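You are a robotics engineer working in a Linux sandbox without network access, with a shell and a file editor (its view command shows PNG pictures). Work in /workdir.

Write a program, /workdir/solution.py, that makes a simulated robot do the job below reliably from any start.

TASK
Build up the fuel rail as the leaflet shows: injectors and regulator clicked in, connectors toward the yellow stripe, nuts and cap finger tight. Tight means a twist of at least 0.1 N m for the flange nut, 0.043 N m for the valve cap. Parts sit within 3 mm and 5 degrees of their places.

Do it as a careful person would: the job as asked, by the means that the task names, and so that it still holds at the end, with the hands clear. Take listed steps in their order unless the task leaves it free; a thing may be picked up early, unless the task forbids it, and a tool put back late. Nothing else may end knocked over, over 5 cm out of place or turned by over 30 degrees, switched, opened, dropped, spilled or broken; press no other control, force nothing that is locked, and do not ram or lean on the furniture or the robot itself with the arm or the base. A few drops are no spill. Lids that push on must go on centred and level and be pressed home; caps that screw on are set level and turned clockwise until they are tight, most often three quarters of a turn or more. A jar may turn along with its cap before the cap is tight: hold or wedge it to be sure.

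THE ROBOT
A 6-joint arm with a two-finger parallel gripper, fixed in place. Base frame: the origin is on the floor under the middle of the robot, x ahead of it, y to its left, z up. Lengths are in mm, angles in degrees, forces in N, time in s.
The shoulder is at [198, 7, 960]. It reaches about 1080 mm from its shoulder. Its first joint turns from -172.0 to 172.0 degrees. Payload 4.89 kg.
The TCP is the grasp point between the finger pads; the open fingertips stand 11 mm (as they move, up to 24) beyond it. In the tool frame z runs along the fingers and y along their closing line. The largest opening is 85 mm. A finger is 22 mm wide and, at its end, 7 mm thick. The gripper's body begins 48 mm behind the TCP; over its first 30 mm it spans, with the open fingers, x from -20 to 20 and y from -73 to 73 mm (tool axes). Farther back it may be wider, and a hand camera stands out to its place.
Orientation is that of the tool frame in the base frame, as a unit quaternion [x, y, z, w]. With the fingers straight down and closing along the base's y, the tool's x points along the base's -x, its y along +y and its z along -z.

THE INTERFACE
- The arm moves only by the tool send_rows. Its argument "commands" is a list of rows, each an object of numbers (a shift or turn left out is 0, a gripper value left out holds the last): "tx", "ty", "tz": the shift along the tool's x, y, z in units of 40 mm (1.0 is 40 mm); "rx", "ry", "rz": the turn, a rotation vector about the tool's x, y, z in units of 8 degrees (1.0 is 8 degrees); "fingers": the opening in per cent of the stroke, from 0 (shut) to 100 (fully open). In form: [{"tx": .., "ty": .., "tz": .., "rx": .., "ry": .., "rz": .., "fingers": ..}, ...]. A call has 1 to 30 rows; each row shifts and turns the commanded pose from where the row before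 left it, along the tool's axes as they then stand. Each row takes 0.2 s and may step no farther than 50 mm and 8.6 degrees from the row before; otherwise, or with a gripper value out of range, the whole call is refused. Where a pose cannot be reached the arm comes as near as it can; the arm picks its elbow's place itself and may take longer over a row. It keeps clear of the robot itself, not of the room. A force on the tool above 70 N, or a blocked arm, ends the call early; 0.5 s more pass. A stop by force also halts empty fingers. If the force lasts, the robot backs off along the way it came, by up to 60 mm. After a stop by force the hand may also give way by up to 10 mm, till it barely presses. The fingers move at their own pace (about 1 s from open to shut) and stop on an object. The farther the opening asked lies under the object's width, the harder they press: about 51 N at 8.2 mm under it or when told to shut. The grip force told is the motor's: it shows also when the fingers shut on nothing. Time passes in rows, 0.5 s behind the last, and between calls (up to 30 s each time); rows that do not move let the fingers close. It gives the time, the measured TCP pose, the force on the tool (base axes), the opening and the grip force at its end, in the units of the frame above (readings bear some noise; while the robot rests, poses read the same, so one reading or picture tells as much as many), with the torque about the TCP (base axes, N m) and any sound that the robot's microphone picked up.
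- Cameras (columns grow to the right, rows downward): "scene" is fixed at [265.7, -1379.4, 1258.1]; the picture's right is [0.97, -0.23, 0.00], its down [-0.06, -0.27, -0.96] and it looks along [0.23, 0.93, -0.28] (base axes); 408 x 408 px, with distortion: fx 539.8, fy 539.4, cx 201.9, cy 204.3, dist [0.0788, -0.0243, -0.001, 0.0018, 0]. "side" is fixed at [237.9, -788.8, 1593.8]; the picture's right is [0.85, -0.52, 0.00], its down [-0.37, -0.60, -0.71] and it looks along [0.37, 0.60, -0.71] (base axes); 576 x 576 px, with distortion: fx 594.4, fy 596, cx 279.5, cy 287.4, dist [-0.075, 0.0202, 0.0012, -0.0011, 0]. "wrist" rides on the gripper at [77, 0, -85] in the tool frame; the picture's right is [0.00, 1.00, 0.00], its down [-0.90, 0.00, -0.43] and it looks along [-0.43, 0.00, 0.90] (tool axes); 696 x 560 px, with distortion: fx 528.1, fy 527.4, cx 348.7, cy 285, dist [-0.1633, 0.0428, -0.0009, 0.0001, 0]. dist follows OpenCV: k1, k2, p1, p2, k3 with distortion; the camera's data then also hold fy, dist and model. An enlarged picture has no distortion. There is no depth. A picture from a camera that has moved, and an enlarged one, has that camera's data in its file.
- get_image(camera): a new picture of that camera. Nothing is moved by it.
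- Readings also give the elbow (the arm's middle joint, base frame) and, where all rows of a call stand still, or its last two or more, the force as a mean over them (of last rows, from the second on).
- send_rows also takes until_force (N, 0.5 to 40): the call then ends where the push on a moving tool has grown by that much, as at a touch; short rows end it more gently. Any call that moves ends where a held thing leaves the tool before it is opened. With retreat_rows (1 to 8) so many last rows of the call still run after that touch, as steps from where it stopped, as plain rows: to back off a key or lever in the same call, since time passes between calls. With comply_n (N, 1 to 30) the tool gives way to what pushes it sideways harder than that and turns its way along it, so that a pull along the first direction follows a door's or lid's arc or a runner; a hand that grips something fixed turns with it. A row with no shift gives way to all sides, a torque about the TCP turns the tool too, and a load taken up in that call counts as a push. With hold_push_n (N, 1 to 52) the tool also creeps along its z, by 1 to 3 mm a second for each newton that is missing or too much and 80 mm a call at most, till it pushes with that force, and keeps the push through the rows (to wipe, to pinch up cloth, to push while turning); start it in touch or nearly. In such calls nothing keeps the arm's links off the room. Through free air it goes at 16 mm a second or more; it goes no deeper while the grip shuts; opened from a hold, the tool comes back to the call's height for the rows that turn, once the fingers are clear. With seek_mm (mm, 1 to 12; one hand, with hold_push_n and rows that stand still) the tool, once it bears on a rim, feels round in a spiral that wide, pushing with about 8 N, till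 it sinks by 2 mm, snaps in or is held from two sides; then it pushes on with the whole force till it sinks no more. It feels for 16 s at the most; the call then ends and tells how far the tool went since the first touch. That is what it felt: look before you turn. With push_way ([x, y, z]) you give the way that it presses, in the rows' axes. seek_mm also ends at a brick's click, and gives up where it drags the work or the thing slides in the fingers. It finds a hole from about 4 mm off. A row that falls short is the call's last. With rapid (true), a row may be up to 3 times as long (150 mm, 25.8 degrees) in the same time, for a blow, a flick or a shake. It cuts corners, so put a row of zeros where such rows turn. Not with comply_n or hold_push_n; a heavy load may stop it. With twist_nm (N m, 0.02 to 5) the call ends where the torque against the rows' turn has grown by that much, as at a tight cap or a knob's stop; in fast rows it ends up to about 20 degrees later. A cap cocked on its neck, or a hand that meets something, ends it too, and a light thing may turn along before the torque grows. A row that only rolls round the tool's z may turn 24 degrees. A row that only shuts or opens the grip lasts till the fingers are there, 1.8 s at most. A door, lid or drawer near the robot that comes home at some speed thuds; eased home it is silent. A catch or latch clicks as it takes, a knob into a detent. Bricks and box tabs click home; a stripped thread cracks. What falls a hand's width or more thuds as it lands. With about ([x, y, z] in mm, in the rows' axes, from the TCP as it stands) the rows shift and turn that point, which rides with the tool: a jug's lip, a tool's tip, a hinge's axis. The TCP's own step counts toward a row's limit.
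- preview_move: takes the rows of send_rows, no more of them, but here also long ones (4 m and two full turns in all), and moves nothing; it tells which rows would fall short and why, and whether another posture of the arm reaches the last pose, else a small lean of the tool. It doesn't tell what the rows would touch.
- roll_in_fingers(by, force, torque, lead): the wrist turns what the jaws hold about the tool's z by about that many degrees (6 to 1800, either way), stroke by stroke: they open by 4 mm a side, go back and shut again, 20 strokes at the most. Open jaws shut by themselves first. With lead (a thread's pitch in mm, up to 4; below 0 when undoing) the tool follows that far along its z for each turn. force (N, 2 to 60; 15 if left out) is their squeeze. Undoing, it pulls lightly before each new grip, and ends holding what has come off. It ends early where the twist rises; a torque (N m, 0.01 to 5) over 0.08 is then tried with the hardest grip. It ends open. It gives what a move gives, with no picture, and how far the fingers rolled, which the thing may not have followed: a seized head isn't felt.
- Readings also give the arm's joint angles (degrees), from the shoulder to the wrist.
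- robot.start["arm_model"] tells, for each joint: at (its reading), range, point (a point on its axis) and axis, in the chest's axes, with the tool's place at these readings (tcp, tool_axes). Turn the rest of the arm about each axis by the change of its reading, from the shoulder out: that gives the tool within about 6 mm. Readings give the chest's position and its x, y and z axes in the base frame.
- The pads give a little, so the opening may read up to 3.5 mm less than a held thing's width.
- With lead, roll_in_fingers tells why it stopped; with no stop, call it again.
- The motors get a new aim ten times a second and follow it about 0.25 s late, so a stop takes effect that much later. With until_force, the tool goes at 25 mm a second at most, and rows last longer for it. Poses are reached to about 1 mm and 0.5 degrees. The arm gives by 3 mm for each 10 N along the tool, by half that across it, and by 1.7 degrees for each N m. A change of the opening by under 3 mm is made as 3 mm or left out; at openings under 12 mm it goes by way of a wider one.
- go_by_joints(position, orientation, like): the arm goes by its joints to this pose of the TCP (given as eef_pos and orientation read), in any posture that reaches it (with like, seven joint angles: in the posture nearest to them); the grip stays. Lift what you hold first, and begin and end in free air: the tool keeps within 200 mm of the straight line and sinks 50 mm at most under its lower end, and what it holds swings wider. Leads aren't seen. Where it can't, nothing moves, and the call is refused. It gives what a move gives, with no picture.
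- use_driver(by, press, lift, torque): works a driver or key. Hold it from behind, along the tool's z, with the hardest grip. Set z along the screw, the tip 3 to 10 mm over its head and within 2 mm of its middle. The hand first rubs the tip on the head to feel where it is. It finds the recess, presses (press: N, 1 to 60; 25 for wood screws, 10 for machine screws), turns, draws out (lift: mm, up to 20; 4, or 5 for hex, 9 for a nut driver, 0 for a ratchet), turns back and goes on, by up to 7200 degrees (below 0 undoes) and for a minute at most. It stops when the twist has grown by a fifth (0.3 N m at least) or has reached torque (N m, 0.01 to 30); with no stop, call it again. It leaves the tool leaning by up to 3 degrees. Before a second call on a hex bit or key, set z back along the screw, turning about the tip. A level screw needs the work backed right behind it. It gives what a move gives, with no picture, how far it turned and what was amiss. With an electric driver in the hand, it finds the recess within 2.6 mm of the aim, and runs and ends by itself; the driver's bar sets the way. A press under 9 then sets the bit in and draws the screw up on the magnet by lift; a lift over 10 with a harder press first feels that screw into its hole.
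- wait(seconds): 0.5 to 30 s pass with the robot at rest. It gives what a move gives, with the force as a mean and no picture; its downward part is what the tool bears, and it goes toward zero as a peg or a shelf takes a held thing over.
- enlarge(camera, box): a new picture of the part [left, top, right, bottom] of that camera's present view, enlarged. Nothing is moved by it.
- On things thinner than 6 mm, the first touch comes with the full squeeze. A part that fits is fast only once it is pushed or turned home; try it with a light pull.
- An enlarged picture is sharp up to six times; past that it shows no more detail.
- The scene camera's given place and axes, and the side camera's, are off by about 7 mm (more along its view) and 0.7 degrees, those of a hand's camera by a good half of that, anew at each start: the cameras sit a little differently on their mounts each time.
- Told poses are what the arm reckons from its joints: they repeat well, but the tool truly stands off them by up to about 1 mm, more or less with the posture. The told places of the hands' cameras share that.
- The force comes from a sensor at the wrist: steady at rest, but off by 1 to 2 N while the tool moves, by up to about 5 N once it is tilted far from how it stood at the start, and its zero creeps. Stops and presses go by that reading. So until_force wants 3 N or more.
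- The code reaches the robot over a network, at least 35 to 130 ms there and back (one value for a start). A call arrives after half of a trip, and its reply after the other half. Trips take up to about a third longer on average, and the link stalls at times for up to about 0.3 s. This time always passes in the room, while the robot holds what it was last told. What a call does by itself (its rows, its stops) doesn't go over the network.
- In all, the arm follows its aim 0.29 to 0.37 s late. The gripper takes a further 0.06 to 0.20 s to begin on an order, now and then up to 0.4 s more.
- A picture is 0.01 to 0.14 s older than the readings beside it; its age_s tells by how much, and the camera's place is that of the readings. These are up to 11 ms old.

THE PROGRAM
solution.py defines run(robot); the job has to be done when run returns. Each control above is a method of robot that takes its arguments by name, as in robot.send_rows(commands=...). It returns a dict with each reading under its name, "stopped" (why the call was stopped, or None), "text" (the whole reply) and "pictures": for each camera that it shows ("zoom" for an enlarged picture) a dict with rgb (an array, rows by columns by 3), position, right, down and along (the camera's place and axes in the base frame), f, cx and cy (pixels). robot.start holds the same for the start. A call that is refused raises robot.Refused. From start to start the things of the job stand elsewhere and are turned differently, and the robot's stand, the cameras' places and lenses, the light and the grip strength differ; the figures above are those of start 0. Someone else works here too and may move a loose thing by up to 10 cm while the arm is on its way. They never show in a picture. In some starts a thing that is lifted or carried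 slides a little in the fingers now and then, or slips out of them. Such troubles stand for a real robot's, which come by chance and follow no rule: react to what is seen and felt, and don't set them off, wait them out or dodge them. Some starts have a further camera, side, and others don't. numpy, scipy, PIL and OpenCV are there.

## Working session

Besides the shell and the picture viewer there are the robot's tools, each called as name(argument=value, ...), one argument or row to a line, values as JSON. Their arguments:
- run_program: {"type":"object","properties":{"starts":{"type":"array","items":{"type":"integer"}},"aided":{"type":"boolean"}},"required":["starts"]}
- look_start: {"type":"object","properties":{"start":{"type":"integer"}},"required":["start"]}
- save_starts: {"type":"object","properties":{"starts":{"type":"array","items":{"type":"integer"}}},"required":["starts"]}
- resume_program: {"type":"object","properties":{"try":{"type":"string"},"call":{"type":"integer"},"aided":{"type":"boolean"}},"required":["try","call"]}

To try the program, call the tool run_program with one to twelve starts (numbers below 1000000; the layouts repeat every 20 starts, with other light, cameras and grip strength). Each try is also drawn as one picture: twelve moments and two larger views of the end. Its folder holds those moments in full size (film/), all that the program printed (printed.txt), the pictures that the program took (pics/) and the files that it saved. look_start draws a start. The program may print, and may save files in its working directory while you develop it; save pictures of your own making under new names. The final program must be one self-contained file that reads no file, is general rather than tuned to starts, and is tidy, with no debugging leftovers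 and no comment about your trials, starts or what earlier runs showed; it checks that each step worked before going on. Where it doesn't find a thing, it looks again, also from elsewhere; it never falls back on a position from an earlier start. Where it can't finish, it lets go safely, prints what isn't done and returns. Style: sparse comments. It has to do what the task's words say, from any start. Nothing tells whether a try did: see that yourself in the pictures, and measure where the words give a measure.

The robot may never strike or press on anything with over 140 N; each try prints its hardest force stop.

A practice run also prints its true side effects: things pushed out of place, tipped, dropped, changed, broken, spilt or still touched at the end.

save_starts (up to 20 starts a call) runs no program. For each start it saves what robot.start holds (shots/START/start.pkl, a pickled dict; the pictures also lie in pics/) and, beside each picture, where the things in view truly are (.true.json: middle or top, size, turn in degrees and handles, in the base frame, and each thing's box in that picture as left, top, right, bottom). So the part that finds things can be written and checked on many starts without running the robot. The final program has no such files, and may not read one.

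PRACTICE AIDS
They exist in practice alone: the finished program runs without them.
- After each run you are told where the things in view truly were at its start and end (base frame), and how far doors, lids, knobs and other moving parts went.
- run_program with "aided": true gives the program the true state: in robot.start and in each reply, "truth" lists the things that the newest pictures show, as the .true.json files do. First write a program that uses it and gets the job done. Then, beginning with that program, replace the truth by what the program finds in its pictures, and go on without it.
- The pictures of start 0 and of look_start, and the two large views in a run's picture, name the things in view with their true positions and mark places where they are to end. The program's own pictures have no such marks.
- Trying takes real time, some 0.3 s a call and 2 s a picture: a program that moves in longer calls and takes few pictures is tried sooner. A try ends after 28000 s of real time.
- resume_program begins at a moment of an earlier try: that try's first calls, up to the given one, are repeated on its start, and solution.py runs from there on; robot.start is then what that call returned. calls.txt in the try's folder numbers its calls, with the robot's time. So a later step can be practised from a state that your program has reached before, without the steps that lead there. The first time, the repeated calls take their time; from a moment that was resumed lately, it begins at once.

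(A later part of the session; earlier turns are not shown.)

View /tmp/m0.png

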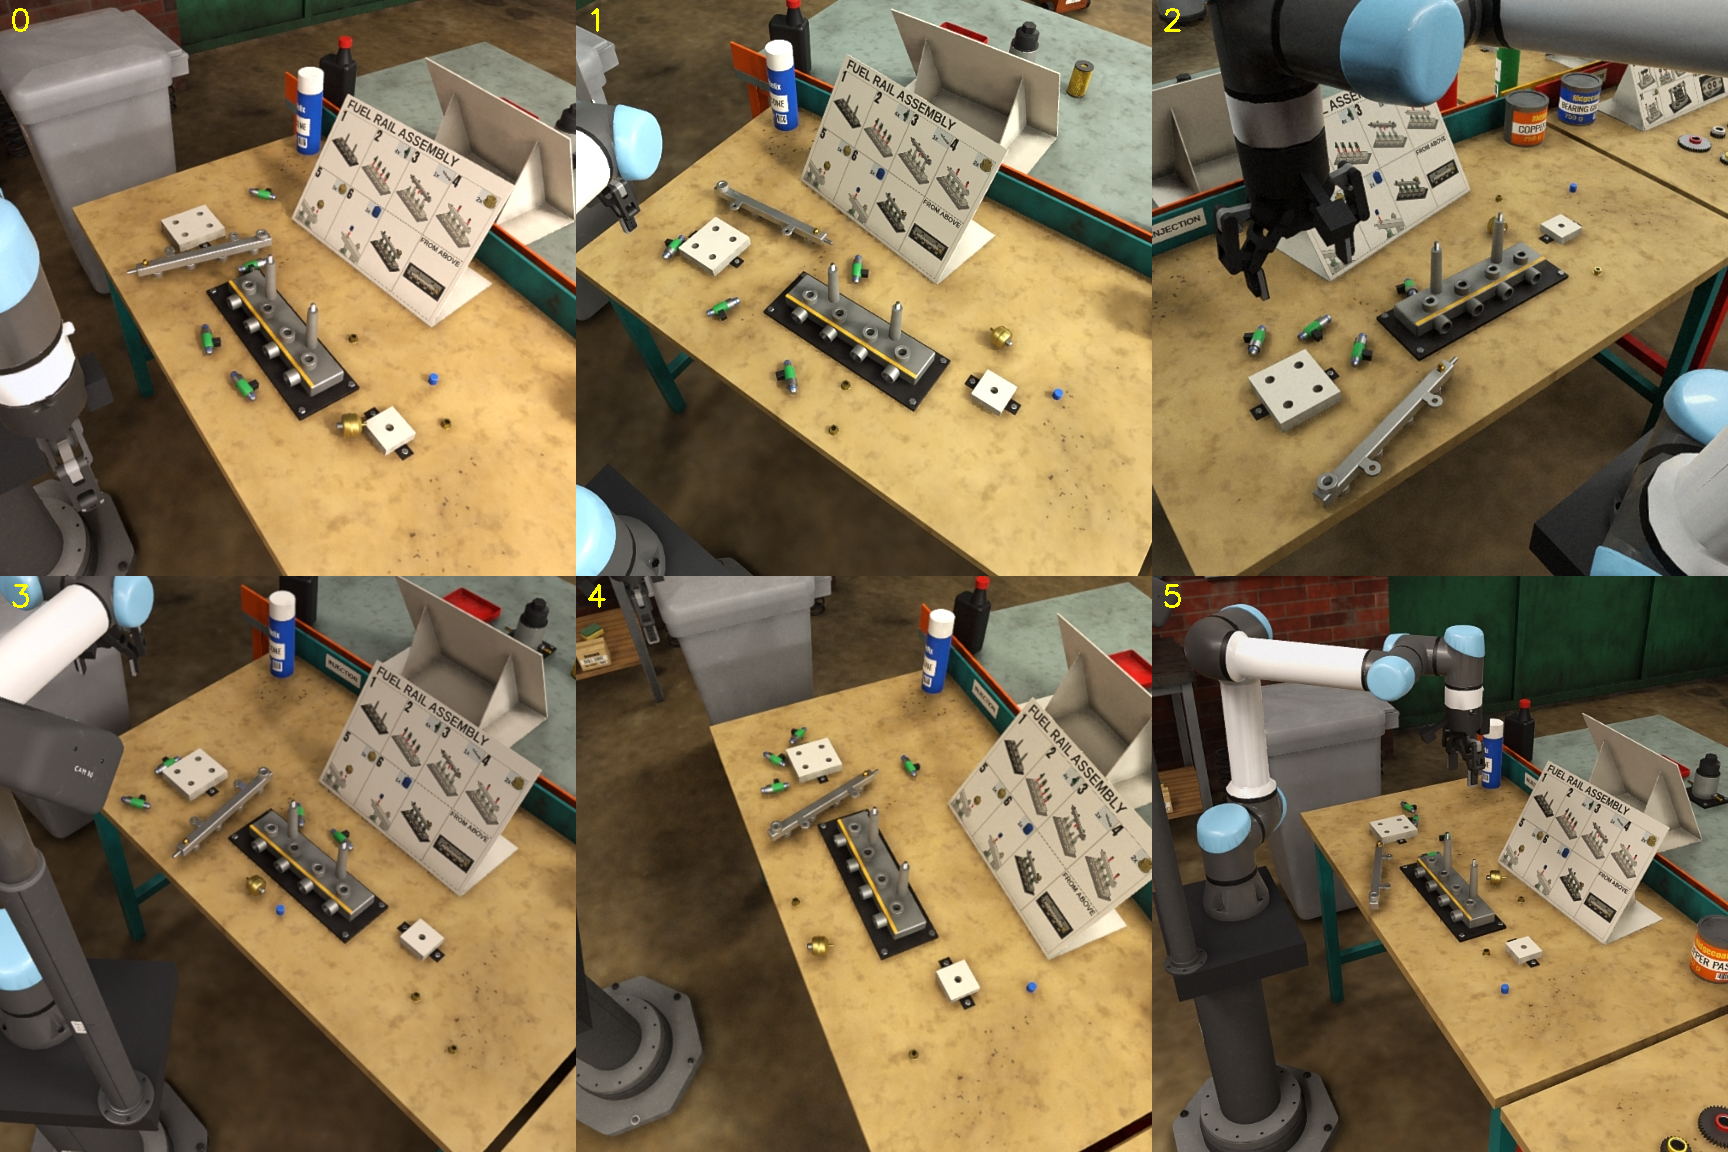

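View /tmp/m1.png

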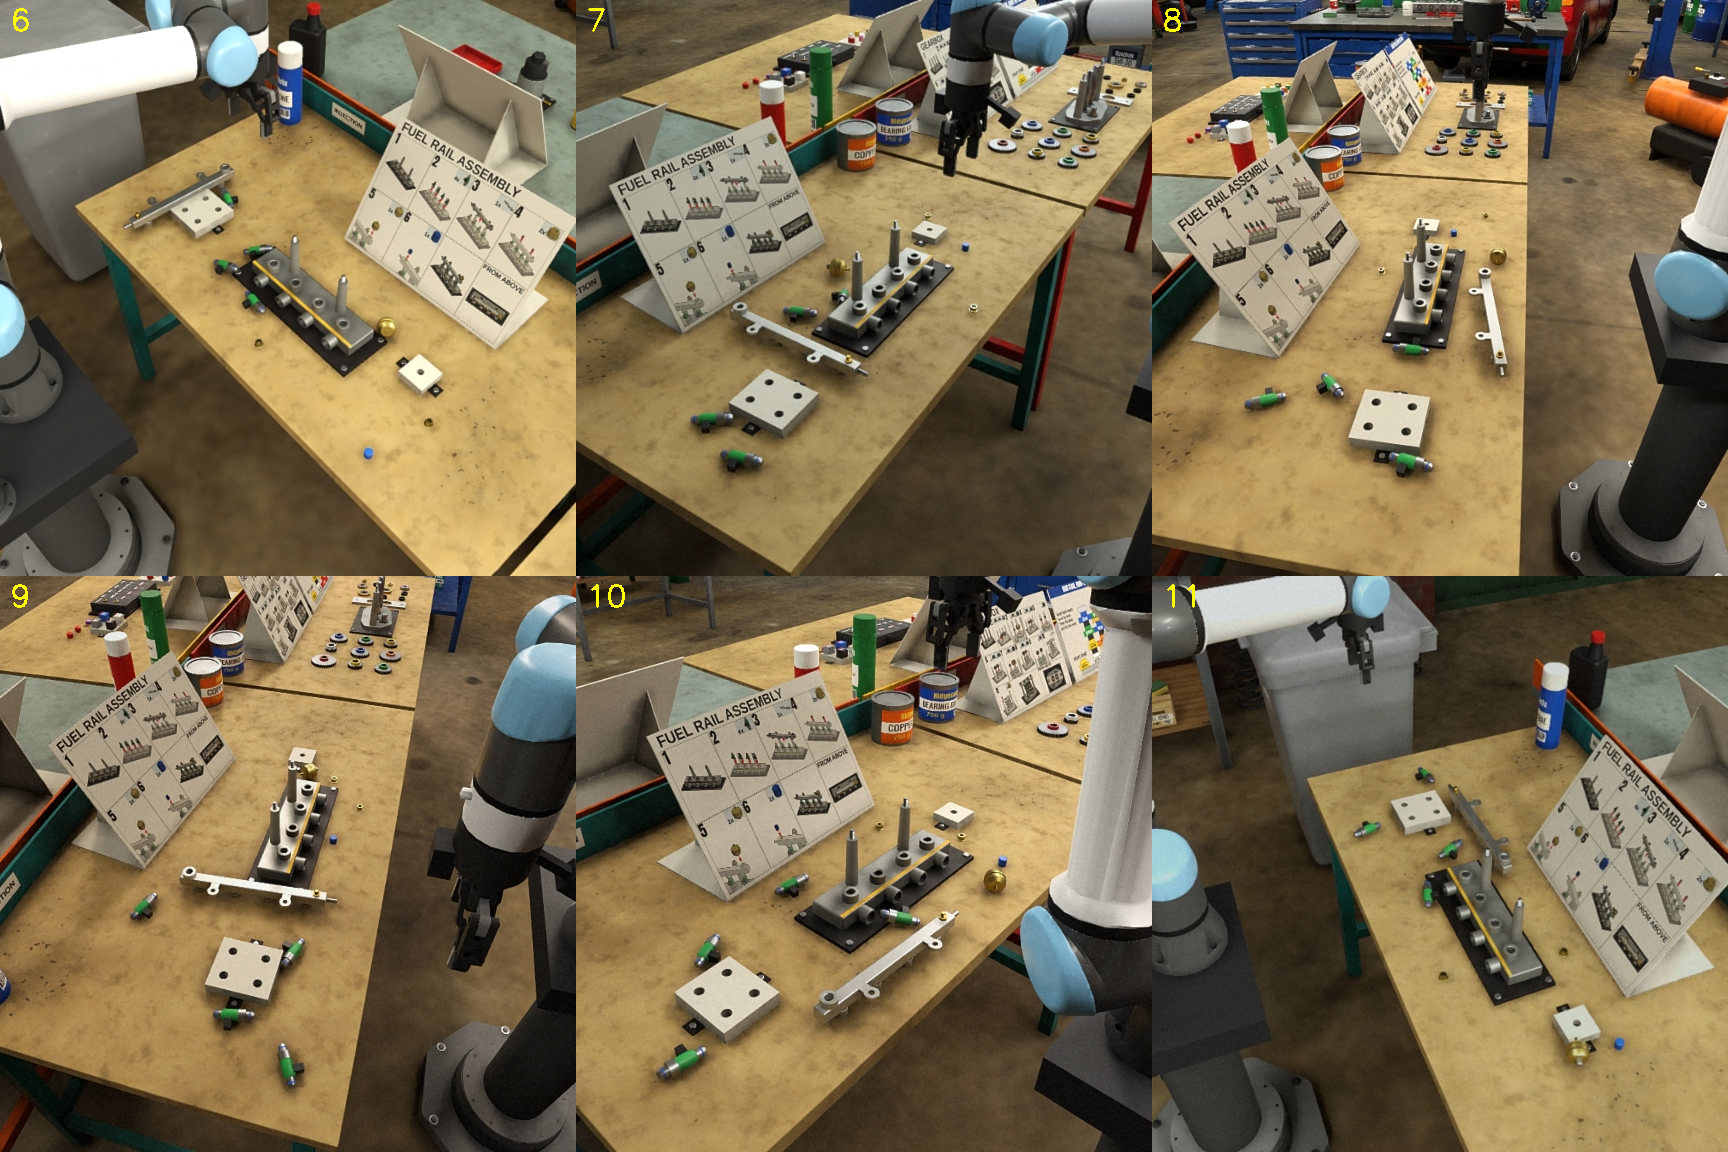

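View /tmp/m2.png

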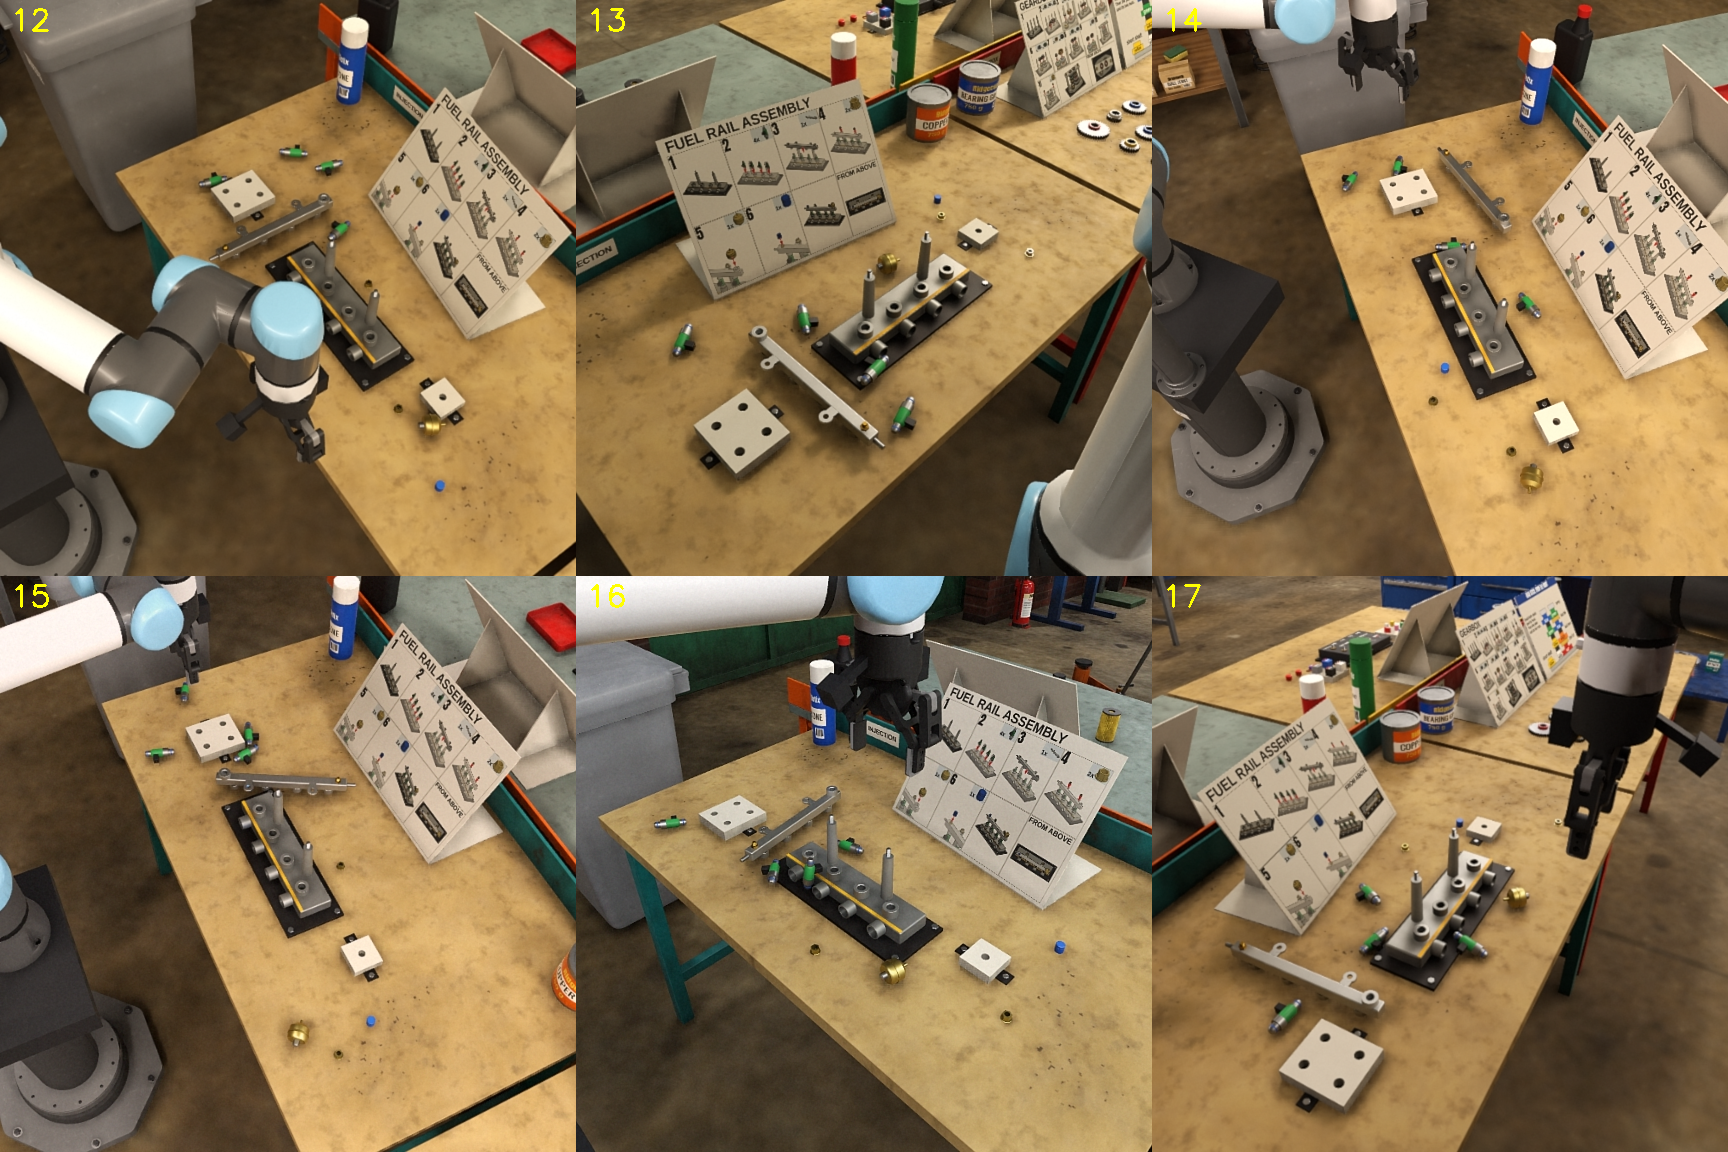

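```bash
cd /workdir; tail -n +71 /tmp/o.txt | sed 's/\.0//g; s/\[21, 34, 68\]//; s/\[18, 18, 10\]//; s/\[310, 52, 46\]//; s/\[37, 37, 50\]//; s/\[16, 16, 16\]//; s/\[736, 763\]//; s/0 \[740, 7[58][06]\]//; s/flange //; s/green injector/inj/; s/pressure regulator/reg/; s/valve //; s/fuel //' | tr -s ' ' | tr '\n' ';' | sed 's/;\([0-9]\)/\n\1/g'
```

```text
5; nut [533, -357, 745] 1 ; nut [712, -212, 745] -172 ; rail [439, 28, 763] -115 ; inj [584, 57, 755] 90 92 [736, 774] ; inj [632, 265, 749] 127 92 ; inj [660, 352, 749] -10 92 ; inj [671, 131, 749] 136 92 ; leaflet [864, -230, 873] [420, 193, 265] -84 0 [740, 1005] ; reg [694, -117, 758] -27 90 [740, 777] ; cap [508, -483, 748] -134 
6; nut [475, -177, 745] -69 ; nut [597, -520, 745] -46 ; rail [594, 272, 763] -1 ; inj [527, -94, 749] 153 92 ; inj [544, 22, 753] 137 104 [732, 774] ; inj [625, 9, 756] 108 108 [734, 779] ; inj [692, 194, 749] -42 92 ; reg [686, -325, 761] 9 67 [731, 792] ; cap [468, -491, 748] -179 
7; nut [501, 15, 745] -105 ; nut [752, -262, 745] -169 ; rail [715, 322, 763] -2 ; inj [625, 574, 749] 85 92 ; inj [717, 536, 749] 104 92 ; inj [736, 139, 754] -30 106 [731, 776] ; inj [772, 226, 749] 90 92 ; reg [793, 59, 758] -163 90 [740, 777] ; cap [614, -181, 748] -159 
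8; nut [512, -436, 745] -128 ; nut [730, -127, 745] -102 ; rail [481, 32, 763] -79 ; inj [565, 371, 749] 58 92 ; inj [612, 119, 752] 99 92 [735, 768] ; inj [731, 241, 749] 26 92 ; inj [831, 281, 749] -81 92 ; reg [468, -212, 759] -7 90 [734, 783] ; cap [586, -322, 748] 109 
9; nut [538, -290, 745] -7 ; nut [616, -378, 745] 85 ; rail [689, 37, 763] 4 ; inj [542, 335, 749] -172 92 ; inj [596, 137, 749] -38 92 ; inj [651, 286, 749] 80 92 ; inj [885, 113, 749] 141 92 ; reg [679, -375, 758] 44 90 [740, 777] ; cap [576, -166, 748] 66 
10; nut [554, -287, 745] 119 ; nut [700, -210, 745] -173 ; rail [413, 87, 763] 87 ; inj [490, -8, 755] -156 106 [735, 776] ; inj [523, 405, 749] -29 92 ; inj [654, 250, 749] -177 92 ; inj [679, 49, 749] 150 92 ; leaflet [846, -55, 873] [420, 193, 265] -87 0 [740, 1005] ; reg [420, -189, 758] 125 90 [740, 777] ; cap [448, -265, 748] -142 
11; nut [487, -203, 745] 153 ; nut [721, -234, 745] -130 ; rail [718, 144, 763] -89 ; inj [476, 238, 749] 85 92 ; inj [538, -6, 752] 169 92 [735, 769] ; inj [630, 99, 749] -89 92 ; inj [666, 369, 749] 169 92 ; reg [633, -440, 759] 162 85 [731, 787] ; cap [711, -449, 748] -49 
12; nut [731, -409, 745] 36 ; nut [855, -151, 745] -154 ; rail [757, 81, 763] -1 ; inj [727, 278, 749] 66 91 ; inj [882, 1, 749] 83 92 ; inj [937, 254, 749] 31 92 ; inj [978, 161, 749] -127 92 ; reg [756, -472, 758] -30 90 [740, 777] ; cap [699, -567, 748] -89 
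13; nut [605, -526, 745] -161 ; nut [804, -483, 745] -101 ; rail [643, 28, 763] 1 ; inj [508, -60, 749] 178 92 ; inj [609, -82, 757] -12 92 [744, 771] ; inj [770, -80, 749] -142 92 ; inj [876, 107, 749] -165 92 ; reg [768, -282, 758] -107 90 [740, 777] ; cap [846, -519, 748] 88 
14; nut [42, -757, 745] 34 ; nut [74, -594, 745] 178 ; rail [608, -471, 763] -127 ; inj [336, -688, 749] 122 92 ; inj [418, -485, 757] 15 92 [742, 772] ; inj [508, -178, 749] 73 92 ; inj [604, -274, 749] -86 91 ; reg [6, -804, 758] -171 90 [740, 777] ; cap [143, -589, 748] -21 
15; nut [533, -444, 745] 69 ; nut [718, -89, 745] -130 ; rail [695, 136, 763] 152 ; inj [475, 350, 749] -131 92 ; inj [592, 519, 749] 136 92 ; inj [659, 265, 749] -99 92 ; inj [693, 322, 749] -41 92 ; reg [483, -383, 759] -39 90 [734, 783] ; cap [614, -414, 748] -19 
16; nut [582, 75, 745] 150 ; nut [695, -227, 745] -34 ; rail [773, 377, 763] 10 ; inj [602, 577, 749] 40 92 ; inj [646, 278, 757] 134 90 [744, 769] ; inj [683, 196, 781] 75 8 [745, 818] ; inj [824, 239, 749] -146 92 ; reg [632, -55, 758] -12 90 [740, 777] ; cap [876, -212, 748] 60 
17; nut [675, -601, 745] -152 ; nut [933, -354, 745] 12 ; rail [897, 33, 763] -178 ; inj [686, -148, 754] 154 77 [735, 773] ; inj [834, -87, 752] -2 92 [735, 768] ; inj [880, 113, 749] -22 92 ; inj [917, -181, 749] 43 92 ; reg [660, -302, 758] 41 90 [740, 777] ; cap [870, -489, 748] 88 
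18; nut [543, -230, 745] 82 ; nut [650, -463, 745] 16 ; rail [660, 118, 763] 0 ; inj [517, 209, 749] 54 92 ; inj [672, 47, 757] -138 94 [743, 771] ; inj [696, 313, 749] -124 92 ; inj [867, 139, 749] 143 92 ; reg [668, -552, 758] 167 90 [740, 777] ; cap [521, -281, 748] -107 
19; nut [613, -424, 745] -91 ; nut [851, -258, 745] -23 ; rail [840, -6, 763] 95 ; inj [634, -18, 752] 165 77 [729, 776] ; inj [707, 110, 753] 92 92 [734, 773] ; inj [725, 376, 750] 130 92 [738, 762] ; inj [750, 216, 749] 25 92 ; reg [771, -265, 758] 105 90 [740, 777] ; cap [599, -173, 748] -136 ;
```

```bash
mkdir -p /workdir/dev && cd /workdir && cat > dev/base.py <<'EOF'
import numpy as np, cv2, pickle, time
from scipy.spatial.transform import Rotation as Rot
CAM_P=np.array([77.,0,-85]); 
def unit(v): v=np.asarray(v,float); return v/np.linalg.norm(v)
CAM_R=np.array([[0,1,0],[-0.9027,0,-0.4303],[-0.4303,0,0.9027]]).T
class A:
    def __init__(s,robot):
        s.r=robot; s.upd(robot.start); s.n=0
    def upd(s,o):
        s.o=o
        if 'eef_pos' in o:
            s.p=np.array(o['eef_pos'],float); s.R=Rot.from_quat(o['orientation']).as_matrix()
        return o
    def rows(s,p,R,step=45,turn=8,fingers=None,p0=None,R0=None):
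        p0=s.p if p0 is None else p0; R0=s.R if R0 is None else R0
        rv=Rot.from_matrix(R0.T@R).as_rotvec(degrees=True)
        n=int(max(1,np.ceil(np.linalg.norm(p-p0)/step),np.ceil(np.linalg.norm(rv)/turn)))
        out=[];Rc=R0
        for i in range(n):
            d=Rc.T@(p-p0)/n/40; r=rv/n/8
            row=dict(tx=d[0],ty=d[1],tz=d[2],rx=r[0],ry=r[1],rz=r[2])
            row={k:float(v) for k,v in row.items()}
            if fingers is not None: row['fingers']=fingers
            out.append(row); Rc=Rc@Rot.from_rotvec(rv/n,degrees=True).as_matrix()
        return out
    def go(s,p,R=None,step=45,turn=8,fingers=None,**k):
        p=np.array(p,float); R=s.R if R is None else R
        rows=s.rows(p,R,step,turn,fingers)
        for i in range(0,len(rows),30):
            o=s.upd(s.r.send_rows(commands=rows[i:i+30],**k))
            if o['stopped']: print('STOP',o['stopped']); break
        print('go',p.round(1),'->',s.p,'rot err',round(float(Rot.from_matrix(R.T@s.R).magnitude()*57.3),2),o['joint angles'],o['force'],o['time_s'])
        return o
    def look(s,cam,target,up):
        z=unit(np.array(target,float)-cam); x=unit(np.cross(z,up)); y=np.cross(z,x)
        R=np.array([x,y,z]).T@CAM_R.T
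        return np.array(cam,float)-R@CAM_P,R
    def snap(s,name,camera='wrist',box=None):
        o=s.r.get_image(camera=camera) if box is None else s.r.enlarge(camera=camera,box=box)
        pic=list(o['pictures'].values())[0]
        pic=dict(pic); pic['tcp']=s.p; pic['R']=s.R; pic['truth']=o.get('truth')
        pickle.dump(pic,open(name+'.pkl','wb')); cv2.imwrite(name+'.png',pic['rgb'][...,::-1])
        return o
def down(yaw): return Rot.from_euler('z',yaw,degrees=True).as_matrix()@np.diag([-1.,1,-1])
EOF
cat dev/base.py > solution.py; cat >> solution.py <<'EOF'
def run(robot):
    a=A(robot)
    print(robot.start.get('truth'))
    o=a.go([500,-150,1100],down(0)); print(o['text']); print(o.keys(), o['pictures'].keys())
    o=a.snap('top0'); print(o['text']); print(o.keys())
    p,R=a.look(np.array([560,-180,1100.]),[880,-150,870],[0,0,1]); a.go(p,R)
    a.snap('leaf')
    for i,b in enumerate([[100,80,350,280],[300,80,600,280],[100,250,350,480],[300,250,600,480]]):
        o=a.snap(f'leafz{i}',box=b)
    print(o['text'],{k:v for k,v in o['pictures']['zoom'].items() if k!='rgb'},o['pictures']['zoom']['rgb'].shape)
    p,R=a.look(np.array([600,-150,1200.]),[601,-150,740],[1,0,0]); a.go(p,R)
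    a.snap('top1')
EOF
```

```text
(no output)
```

run_program(
  starts=[0],
  aided=true,
)

```text
start 0: the program ran to its end; ended at 12 s after 10 calls; force stops 0; side effects: none; picture: runs/002_start0/film.png
truly, at the start (base frame, mm): fuel rail middle [582.0, 102.0, 763.0], turned -11.0 degrees; green injector middle [664.0, 11.0, 753.0], turned 86.0 degrees; green injector middle [506.0, -239.0, 749.0], turned -16.0 degrees; green injector middle [812.0, 228.0, 749.0], turned 16.0 degrees; green injector middle [499.0, -116.0, 749.0], turned -40.0 degrees; flange nut middle [729.0, -248.0, 745.0], turned 107.0 degrees; flange nut middle [752.0, -479.0, 745.0], turned 52.0 degrees; pressure regulator middle [610.0, -404.0, 759.0], turned 149.0 degrees; valve cap middle [792.0, -400.0, 748.0], turned -31.0 degrees
truly, at the end (base frame, mm): fuel rail middle [582.0, 102.0, 763.0], turned -11.0 degrees; green injector middle [664.0, 11.0, 753.0], turned 86.0 degrees; green injector middle [506.0, -239.0, 749.0], turned -16.0 degrees; green injector middle [812.0, 228.0, 749.0], turned 16.0 degrees; green injector middle [499.0, -116.0, 749.0], turned -40.0 degrees; flange nut middle [729.0, -248.0, 745.0], turned 107.0 degrees; flange nut middle [752.0, -479.0, 745.0], turned 52.0 degrees; pressure regulator middle [610.0, -404.0, 759.0], turned 149.0 degrees; valve cap middle [792.0, -400.0, 748.0], turned -31.0 degrees
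.0, 68.0], 'yaw': 86.0, 'tilt': 92, 'foot_top_z': [735.0, 771.0]}, {'name': 'green injector', 'centre': [506.0, -239.0, 749.0], 'size': [21.0, 34.0, 68.0], 'yaw': -16.0, 'tilt': 92, 'foot_top_z': [736.0, 763.0]}, {'name': 'green injector', 'centre': [812.0, 228.0, 749.0], 'size': [21.0, 34.0, 68.0], 'yaw': 16.0, 'tilt': 92, 'foot_top_z': [736.0, 763.0]}, {'name': 'green injector', 'centre': [499.0, -116.0, 749.0], 'size': [21.0, 34.0, 68.0], 'yaw': -40.0, 'tilt': 92, 'foot_top_z': [736.0, 763.0]}, {'name': 'flange nut', 'centre': [729.0, -248.0, 745.0], 'size': [18.0, 18.0, 10.0], 'yaw': 107.0, 'tilt': 0, 'foot_top_z': [740.0, 750.0]}, {'name': 'flange nut', 'centre': [752.0, -479.0, 745.0], 'size': [18.0, 18.0, 10.0], 'yaw': 52.0, 'tilt': 0, 'foot_top_z': [740.0, 750.0]}, {'name': 'pressure regulator', 'centre': [610.0, -404.0, 759.0], 'size': [37.0, 37.0, 50.0], 'yaw': 149.0, 'tilt': 87, 'foot_top_z': [739.0, 779.0]}, {'name': 'valve cap', 'centre': [792.0, -400.0, 748.0], 'size': [16.0, 16.0, 16.0], 'yaw': -31.0, 'tilt': 0, 'foot_top_z': [740.0, 756.0]}]
go [ 500. -150. 1100.] -> [ 500.3 -150.5 1099.7] rot err 0.0 [-35.6, -6.0, 0.0, 102.1, 96.1, 90.0, -35.6] [-0.2, 0.2, 0.1] 3.5
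time_s: 3.5
eef_pos: [500.3, -150.5, 1099.7]
orientation: [0.0, 1.0, 0.0, 0.0]
force: [-0.2, 0.2, 0.1]
wrist_torque: [-0.03, -0.04, 0.0]
finger_gap: 85.2
grasp_force: 0.1
joint angles: [-35.6, -6.0, 0.0, 102.1, 96.1, 90.0, -35.6]
elbow: [28.0, 32.1, 1382.8]
joints allow a turn about the tool's z of: [210.0, -140.0]
chest position: [-0.2, -0.1, 959.9]
chest axes: [[1.0, 0.0, 0.0], [0.0, 1.0, 0.0], [0.0, 0.0, 1.0]]
dict_keys(['stopped', 'text', 'time_s', 'eef_pos', 'orientation', 'force', 'wrist_torque', 'finger_gap', 'grasp_force', 'joint angles', 'elbow', "joints allow a turn about the tool's z of", 'chest position', 'chest axes', 'truth', 'pictures']) dict_keys([])
taken
dict_keys(['stopped', 'text', 'taken', 'truth', 'pictures'])
go [ 629.9 -173.4 1009.3] -> [ 629.4 -173.8 1009.3] rot err 0.24 [-50.8, 29.5, 0.0, 132.4, 233.8, 35.2, 165.1] [0.6, 3.3, 1.7] 8.8
2.19 times; it has an f, cx and cy of its own {'position': array([ 560.1, -179.1, 1099.5]), 'right': array([ 0.0936, -0.9956,  0.0025]), 'down': array([-0.5814, -0.0567, -0.8117]), 'along': array([ 0.8082,  0.0745, -0.5842]), 'f': 1158.1, 'cx': 109.3, 'cy': 92.6, 'age_s': 0.102} (562, 696, 3)
go [ 567.3 -150.  1090.1] -> [ 567.4 -150.  1090.6] rot err 0.27 [-38.7, -8.5, 0.0, 114.5, 126.7, 74.1, 144.3] [0.0, 0.4, 0.2] 11.4
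```

```bash
cd /workdir; ls runs/002_start0 runs/002_start0/*/; cat runs/002_start0/calls.txt | cut -c1-200
```

```text
runs/002_start0:
calls.txt
film
film.png
leaf.pkl
leaf.png
leafz0.pkl
leafz0.png
leafz1.pkl
leafz1.png
leafz2.pkl
leafz2.png
leafz3.pkl
leafz3.png
pics
printed.txt
solution.py
top0.pkl
top0.png
top1.pkl
top1.png

runs/002_start0/film/:
00_0s.png
01_0s.png
02_0s.png
03_9s.png
04_9s.png
05_9s.png
06_9s.png
07_9s.png
08_9s.png
09_12s.png
10_12s.png
11_12s.png

runs/002_start0/pics/:
000_scene.json
000_scene.png
000_side.json
000_side.png
000_wrist.json
000_wrist.png
002_wrist.json
002_wrist.png
005_wrist.json
005_wrist.png
006_zoom.json
006_zoom.png
007_zoom.json
007_zoom.png
008_zoom.json
008_zoom.png
009_zoom.json
009_zoom.png
011_wrist.json
011_wrist.png
1 3.5 s send_rows
2 3.5 s get_image
3 8.8 s send_rows
4 8.8 s get_image
5 8.9 s enlarge
6 9.0 s enlarge
7 9.1 s enlarge
8 9.1 s enlarge
9 11.4 s send_rows
10 11.5 s get_image
```

View /workdir/runs/002_start0/leaf.png

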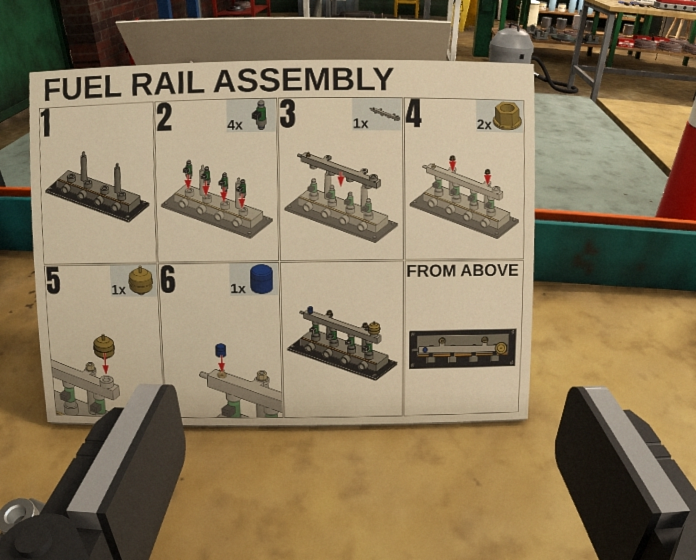

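```bash
cd /workdir; cat dev/base.py > solution.py; cat >> solution.py <<'EOF'
def run(robot):
    a=A(robot)
    o=a.go([500,-150,1100],down(0))
    p,R=a.look(np.array([560,-180,1100.]),[880,-150,870],[0,0,1]); a.go(p,R)
    B=[[35,100,160,260],[155,100,280,260],[280,100,405,260],[405,100,530,260],[40,262,165,420],[158,262,283,420],[280,280,405,400],[402,300,527,400]]
    for i,b in enumerate(B):
        o=a.snap(f'leafz{i}',box=b)
EOF
```

```text
(no output)
```

run_program(
  starts=[0],
  aided=true,
)

```text
start 0: the program ran to its end; ended at 9 s after 10 calls; force stops 0; side effects: none; picture: runs/003_start0/film.png
truly, at the start (base frame, mm): fuel rail middle [582.0, 102.0, 763.0], turned -11.0 degrees; green injector middle [664.0, 11.0, 753.0], turned 86.0 degrees; green injector middle [506.0, -239.0, 749.0], turned -16.0 degrees; green injector middle [812.0, 228.0, 749.0], turned 16.0 degrees; green injector middle [499.0, -116.0, 749.0], turned -40.0 degrees; flange nut middle [729.0, -248.0, 745.0], turned 107.0 degrees; flange nut middle [752.0, -479.0, 745.0], turned 52.0 degrees; pressure regulator middle [610.0, -404.0, 759.0], turned 149.0 degrees; valve cap middle [792.0, -400.0, 748.0], turned -31.0 degrees
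truly, at the end (base frame, mm): fuel rail middle [582.0, 102.0, 763.0], turned -11.0 degrees; green injector middle [664.0, 11.0, 753.0], turned 86.0 degrees; green injector middle [506.0, -239.0, 749.0], turned -16.0 degrees; green injector middle [812.0, 228.0, 749.0], turned 16.0 degrees; green injector middle [499.0, -116.0, 749.0], turned -40.0 degrees; flange nut middle [729.0, -248.0, 745.0], turned 107.0 degrees; flange nut middle [752.0, -479.0, 745.0], turned 52.0 degrees; pressure regulator middle [610.0, -404.0, 759.0], turned 149.0 degrees; valve cap middle [792.0, -400.0, 748.0], turned -31.0 degrees; leaflet middle [941.0, -82.0, 873.0], turned -83.0 degrees
go [ 500. -150. 1100.] -> [ 500.1 -150.  1099.7] rot err 0.0 [-35.6, -6.1, 0.0, 102.1, 96.1, 90.0, -35.5] [-0.2, -0.2, 0.1] 3.7
go [ 629.9 -173.4 1009.3] -> [ 629.5 -173.6 1009.5] rot err 0.21 [-50.9, 29.4, 0.0, 132.4, 233.8, 35.1, 165.1] [0.7, 3.3, 1.6] 8.7
```

```bash
cd /workdir; cat > dev/mont.py <<'EOF'
import sys,cv2,numpy as np
out,cols,w=sys.argv[1],int(sys.argv[2]),int(sys.argv[3])
ims=[]
for f in sys.argv[4:]:
    im=cv2.imread(f); im=cv2.resize(im,(w,int(im.shape[0]*w/im.shape[1])),interpolation=cv2.INTER_AREA)
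    cv2.putText(im,'/'.join(f.split('/')[-2:])[-30:],(4,14),0,0.45,(0,255,255),1); ims.append(im)
rows=[]
for i in range(0,len(ims),cols):
    r=ims[i:i+cols]; h=max(x.shape[0] for x in r)
    r=[np.pad(x,((0,h-x.shape[0]),(0,0),(0,0))) for x in r]+[np.zeros((h,w,3),np.uint8)]*(cols-len(r))
    rows.append(np.hstack(r))
cv2.imwrite(out,np.vstack(rows))
EOF
python3 dev/mont.py /tmp/a.png 4 470 runs/003_start0/leafz?.png
```

```text
(no output)
```

View /tmp/a.png

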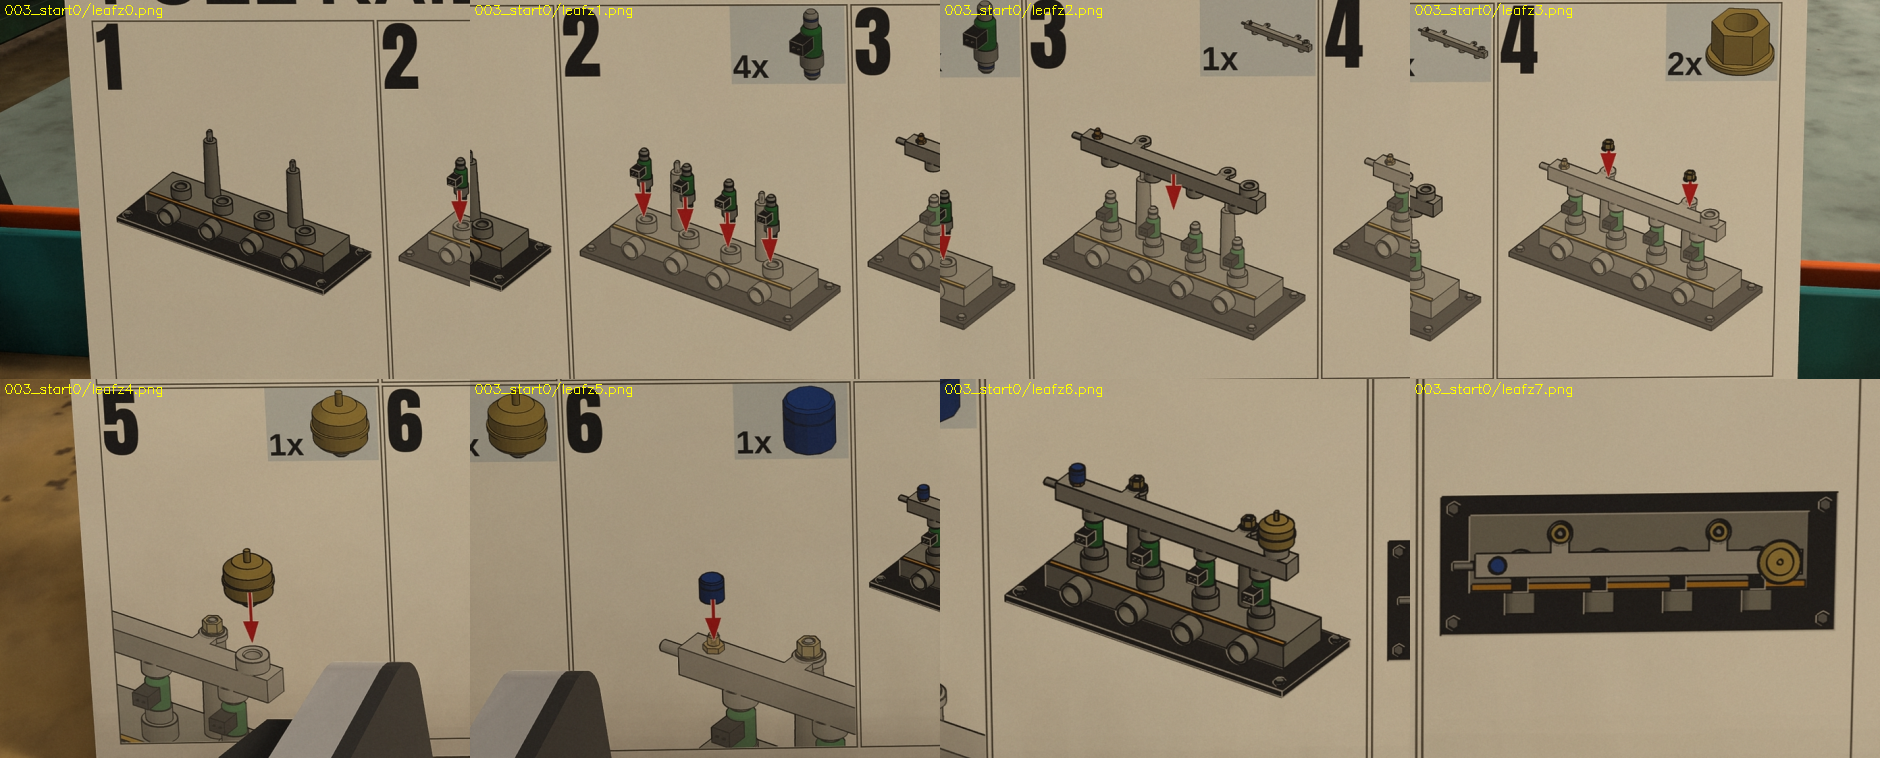

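```bash
cd /workdir; cat >> dev/base.py <<'EOF'
def project(pic,P):
    d=np.atleast_2d(P)-pic['position']; z=d@pic['along']; x=d@pic['right']/z; y=d@pic['down']/z
    if 'dist' in pic:
        k1,k2,p1,p2,k3=pic['dist']; r2=x*x+y*y; g=1+k1*r2+k2*r2*r2+k3*r2**3
        x,y=x*g+2*p1*x*y+p2*(r2+2*x*x),y*g+p1*(r2+2*y*y)+2*p2*x*y
    return np.c_[pic['f']*x+pic['cx'],pic.get('fy',pic['f'])*y+pic['cy']]
def cbox(z): 
    w,h=348/z,280/z
    return [int(348-w),int(285-h),int(348+w),int(285+h)]
EOF
cat dev/base.py > solution.py; cat >> solution.py <<'EOF'
def run(robot):
    a=A(robot)
    o=a.go([500,-150,1100],down(0))
    def top(name,t,h,z,yaw=0):
        t=np.array(t,float)
        p,R=a.look(t+[0,0,h],t,[-np.cos(np.radians(yaw)),-np.sin(np.radians(yaw)),0]); a.go(p,R); a.snap(name,box=cbox(z))
    top('man',[615,-150,790],380,1.3)
    top('inj1',[506,-239,749],230,4)
    top('inj2',[499,-116,749],230,4)
    top('inj0',[664,11,753],280,4)
    top('rail',[582,102,763],330,1.2,yaw=-90)
    top('blk4',[620,190,763],250,2.5)
    top('inj3',[812,228,749],230,4)
    a.go([600,-150,1050],down(0))
    top('nut',[729,-248,745],250,6)
    top('cap',[792,-400,745],200,6)
    top('reg',[610,-404,759],230,4)
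    top('blk1',[655,-445,759],230,3)
    a.go([500,-150,1100],down(0))
    a.snap('sc_man','scene',[165,215,275,315])
    a.snap('sc_rail','scene',[130,200,260,260])
    a.snap('sc_reg','scene',[235,280,305,335])
    a.snap('sc_cap','scene',[300,280,368,335])
EOF
```

```text
(no output)
```

run_program(
  starts=[0],
  aided=true,
)

```text
start 0: the program ran to its end; ended at 34 s after 29 calls; force stops 0; side effects: none; picture: runs/004_start0/film.png
truly, at the start (base frame, mm): fuel rail middle [582.0, 102.0, 763.0], turned -11.0 degrees; green injector middle [664.0, 11.0, 753.0], turned 86.0 degrees; green injector middle [506.0, -239.0, 749.0], turned -16.0 degrees; green injector middle [812.0, 228.0, 749.0], turned 16.0 degrees; green injector middle [499.0, -116.0, 749.0], turned -40.0 degrees; flange nut middle [729.0, -248.0, 745.0], turned 107.0 degrees; flange nut middle [752.0, -479.0, 745.0], turned 52.0 degrees; pressure regulator middle [610.0, -404.0, 759.0], turned 149.0 degrees; valve cap middle [792.0, -400.0, 748.0], turned -31.0 degrees
truly, at the end (base frame, mm): fuel rail middle [582.0, 102.0, 763.0], turned -11.0 degrees; green injector middle [664.0, 11.0, 753.0], turned 86.0 degrees; green injector middle [506.0, -239.0, 749.0], turned -16.0 degrees; green injector middle [812.0, 228.0, 749.0], turned 16.0 degrees; green injector middle [499.0, -116.0, 749.0], turned -40.0 degrees; flange nut middle [729.0, -248.0, 745.0], turned 107.0 degrees; flange nut middle [752.0, -479.0, 745.0], turned 52.0 degrees; pressure regulator middle [610.0, -404.0, 759.0], turned 149.0 degrees; valve cap middle [792.0, -400.0, 748.0], turned -31.0 degrees
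go [ 500. -150. 1100.] -> [ 500.1 -150.  1099.7] rot err 0.0 [-35.6, -6.1, 0.0, 102.1, 96.1, 90.0, -35.5] [-0.2, -0.2, 0.1] 3.7
go [ 647.9 -150.  1060.1] -> [ 648.3 -150.1 1059.7] rot err 0.2 [-23.1, 30.1, 0.0, 61.3, 67.5, 99.9, -21.0] [0.6, -0.1, -0.3] 5.3
go [ 538.9 -239.   869.1] -> [ 539.5 -238.   869.2] rot err 0.14 [-34.5, 27.2, 0.0, 95.9, 101.6, 104.0, -31.8] [0.8, 0.1, 0.1] 8.0
go [ 531.9 -116.   869.1] -> [ 531.7 -116.1  869.3] rot err 0.14 [-24.6, 22.1, 0.0, 103.1, 101.9, 100.2, -22.5] [0.4, 0.0, -0.3] 10.2
go [696.9  11.  923.1] -> [697.3  11.1 922.8] rot err 0.24 [-9.5, 38.2, 0.0, 68.2, 81.2, 94.3, -8.5] [0.4, -0.4, 0.0] 12.0
go [582.   69.1 983.1] -> [581.8  68.2 982.8] rot err 0.34 [-18.8, 6.9, 0.0, 108.1, 106.4, 66.0, 69.7] [0.6, 0.3, -0.1] 15.1
go [652.9 190.  903.1] -> [653.3 191.1 903.7] rot err 0.59 [4.6, 36.5, 0.0, 73.8, 84.9, 88.0, 3.7] [0.1, 0.0, 0.2] 18.2
go [844.9 228.  869.1] -> [827.7 223.4 872. ] rot err 0.4 [5.8, 76.3, 0.0, 3.0, 54.2, 87.3, 5.3] [0.0, -0.3, 0.0] 20.1
go [ 600. -150. 1050.] -> [ 599.1 -147.5 1051.4] rot err 0.26 [-29.1, 8.2, 0.0, 94.7, 102.9, 90.1, -28.8] [-0.2, 0.4, 0.2] 24.0
go [ 761.9 -248.   885.1] -> [ 763.1 -247.4  884.3] rot err 0.17 [-26.1, 56.4, 0.0, 41.4, 74.5, 101.1, -23.9] [0.1, 0.2, 0.0] 26.0
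go [ 824.9 -400.   835.1] -> [ 797.2 -336.9  855.7] rot err 0.43 [-30.3, 77.1, 0.0, 4.4, 59.5, 102.5, -27.9] [0.6, 0.4, -0.1] 27.4
go [ 642.9 -404.   879.1] -> [ 642.7 -404.2  880.2] rot err 0.33 [-40.2, 47.8, 0.0, 58.8, 86.9, 105.9, -37.3] [0.7, 0.0, 0.3] 29.1
go [ 687.9 -445.   879.1] -> [ 688.9 -444.8  878.5] rot err 0.3 [-40.2, 59.2, 0.0, 37.6, 76.4, 106.3, -37.2] [0.0, 0.4, 0.1] 30.4
go [ 500. -150. 1100.] -> [ 498.6 -151.8 1100.3] rot err 0.47 [-35.9, -6.2, 0.0, 102.1, 96.0, 90.1, -36.2] [-0.2, 0.1, 0.1] 33.9
```

```bash
cd /workdir/runs/004_start0; python3 ../../dev/mont.py /tmp/a.png 3 620 man.png inj1.png inj2.png inj0.png rail.png blk4.png; python3 ../../dev/mont.py /tmp/b.png 4 470 nut.png cap.png reg.png blk1.png sc_*.png
```

```text
(no output)
```

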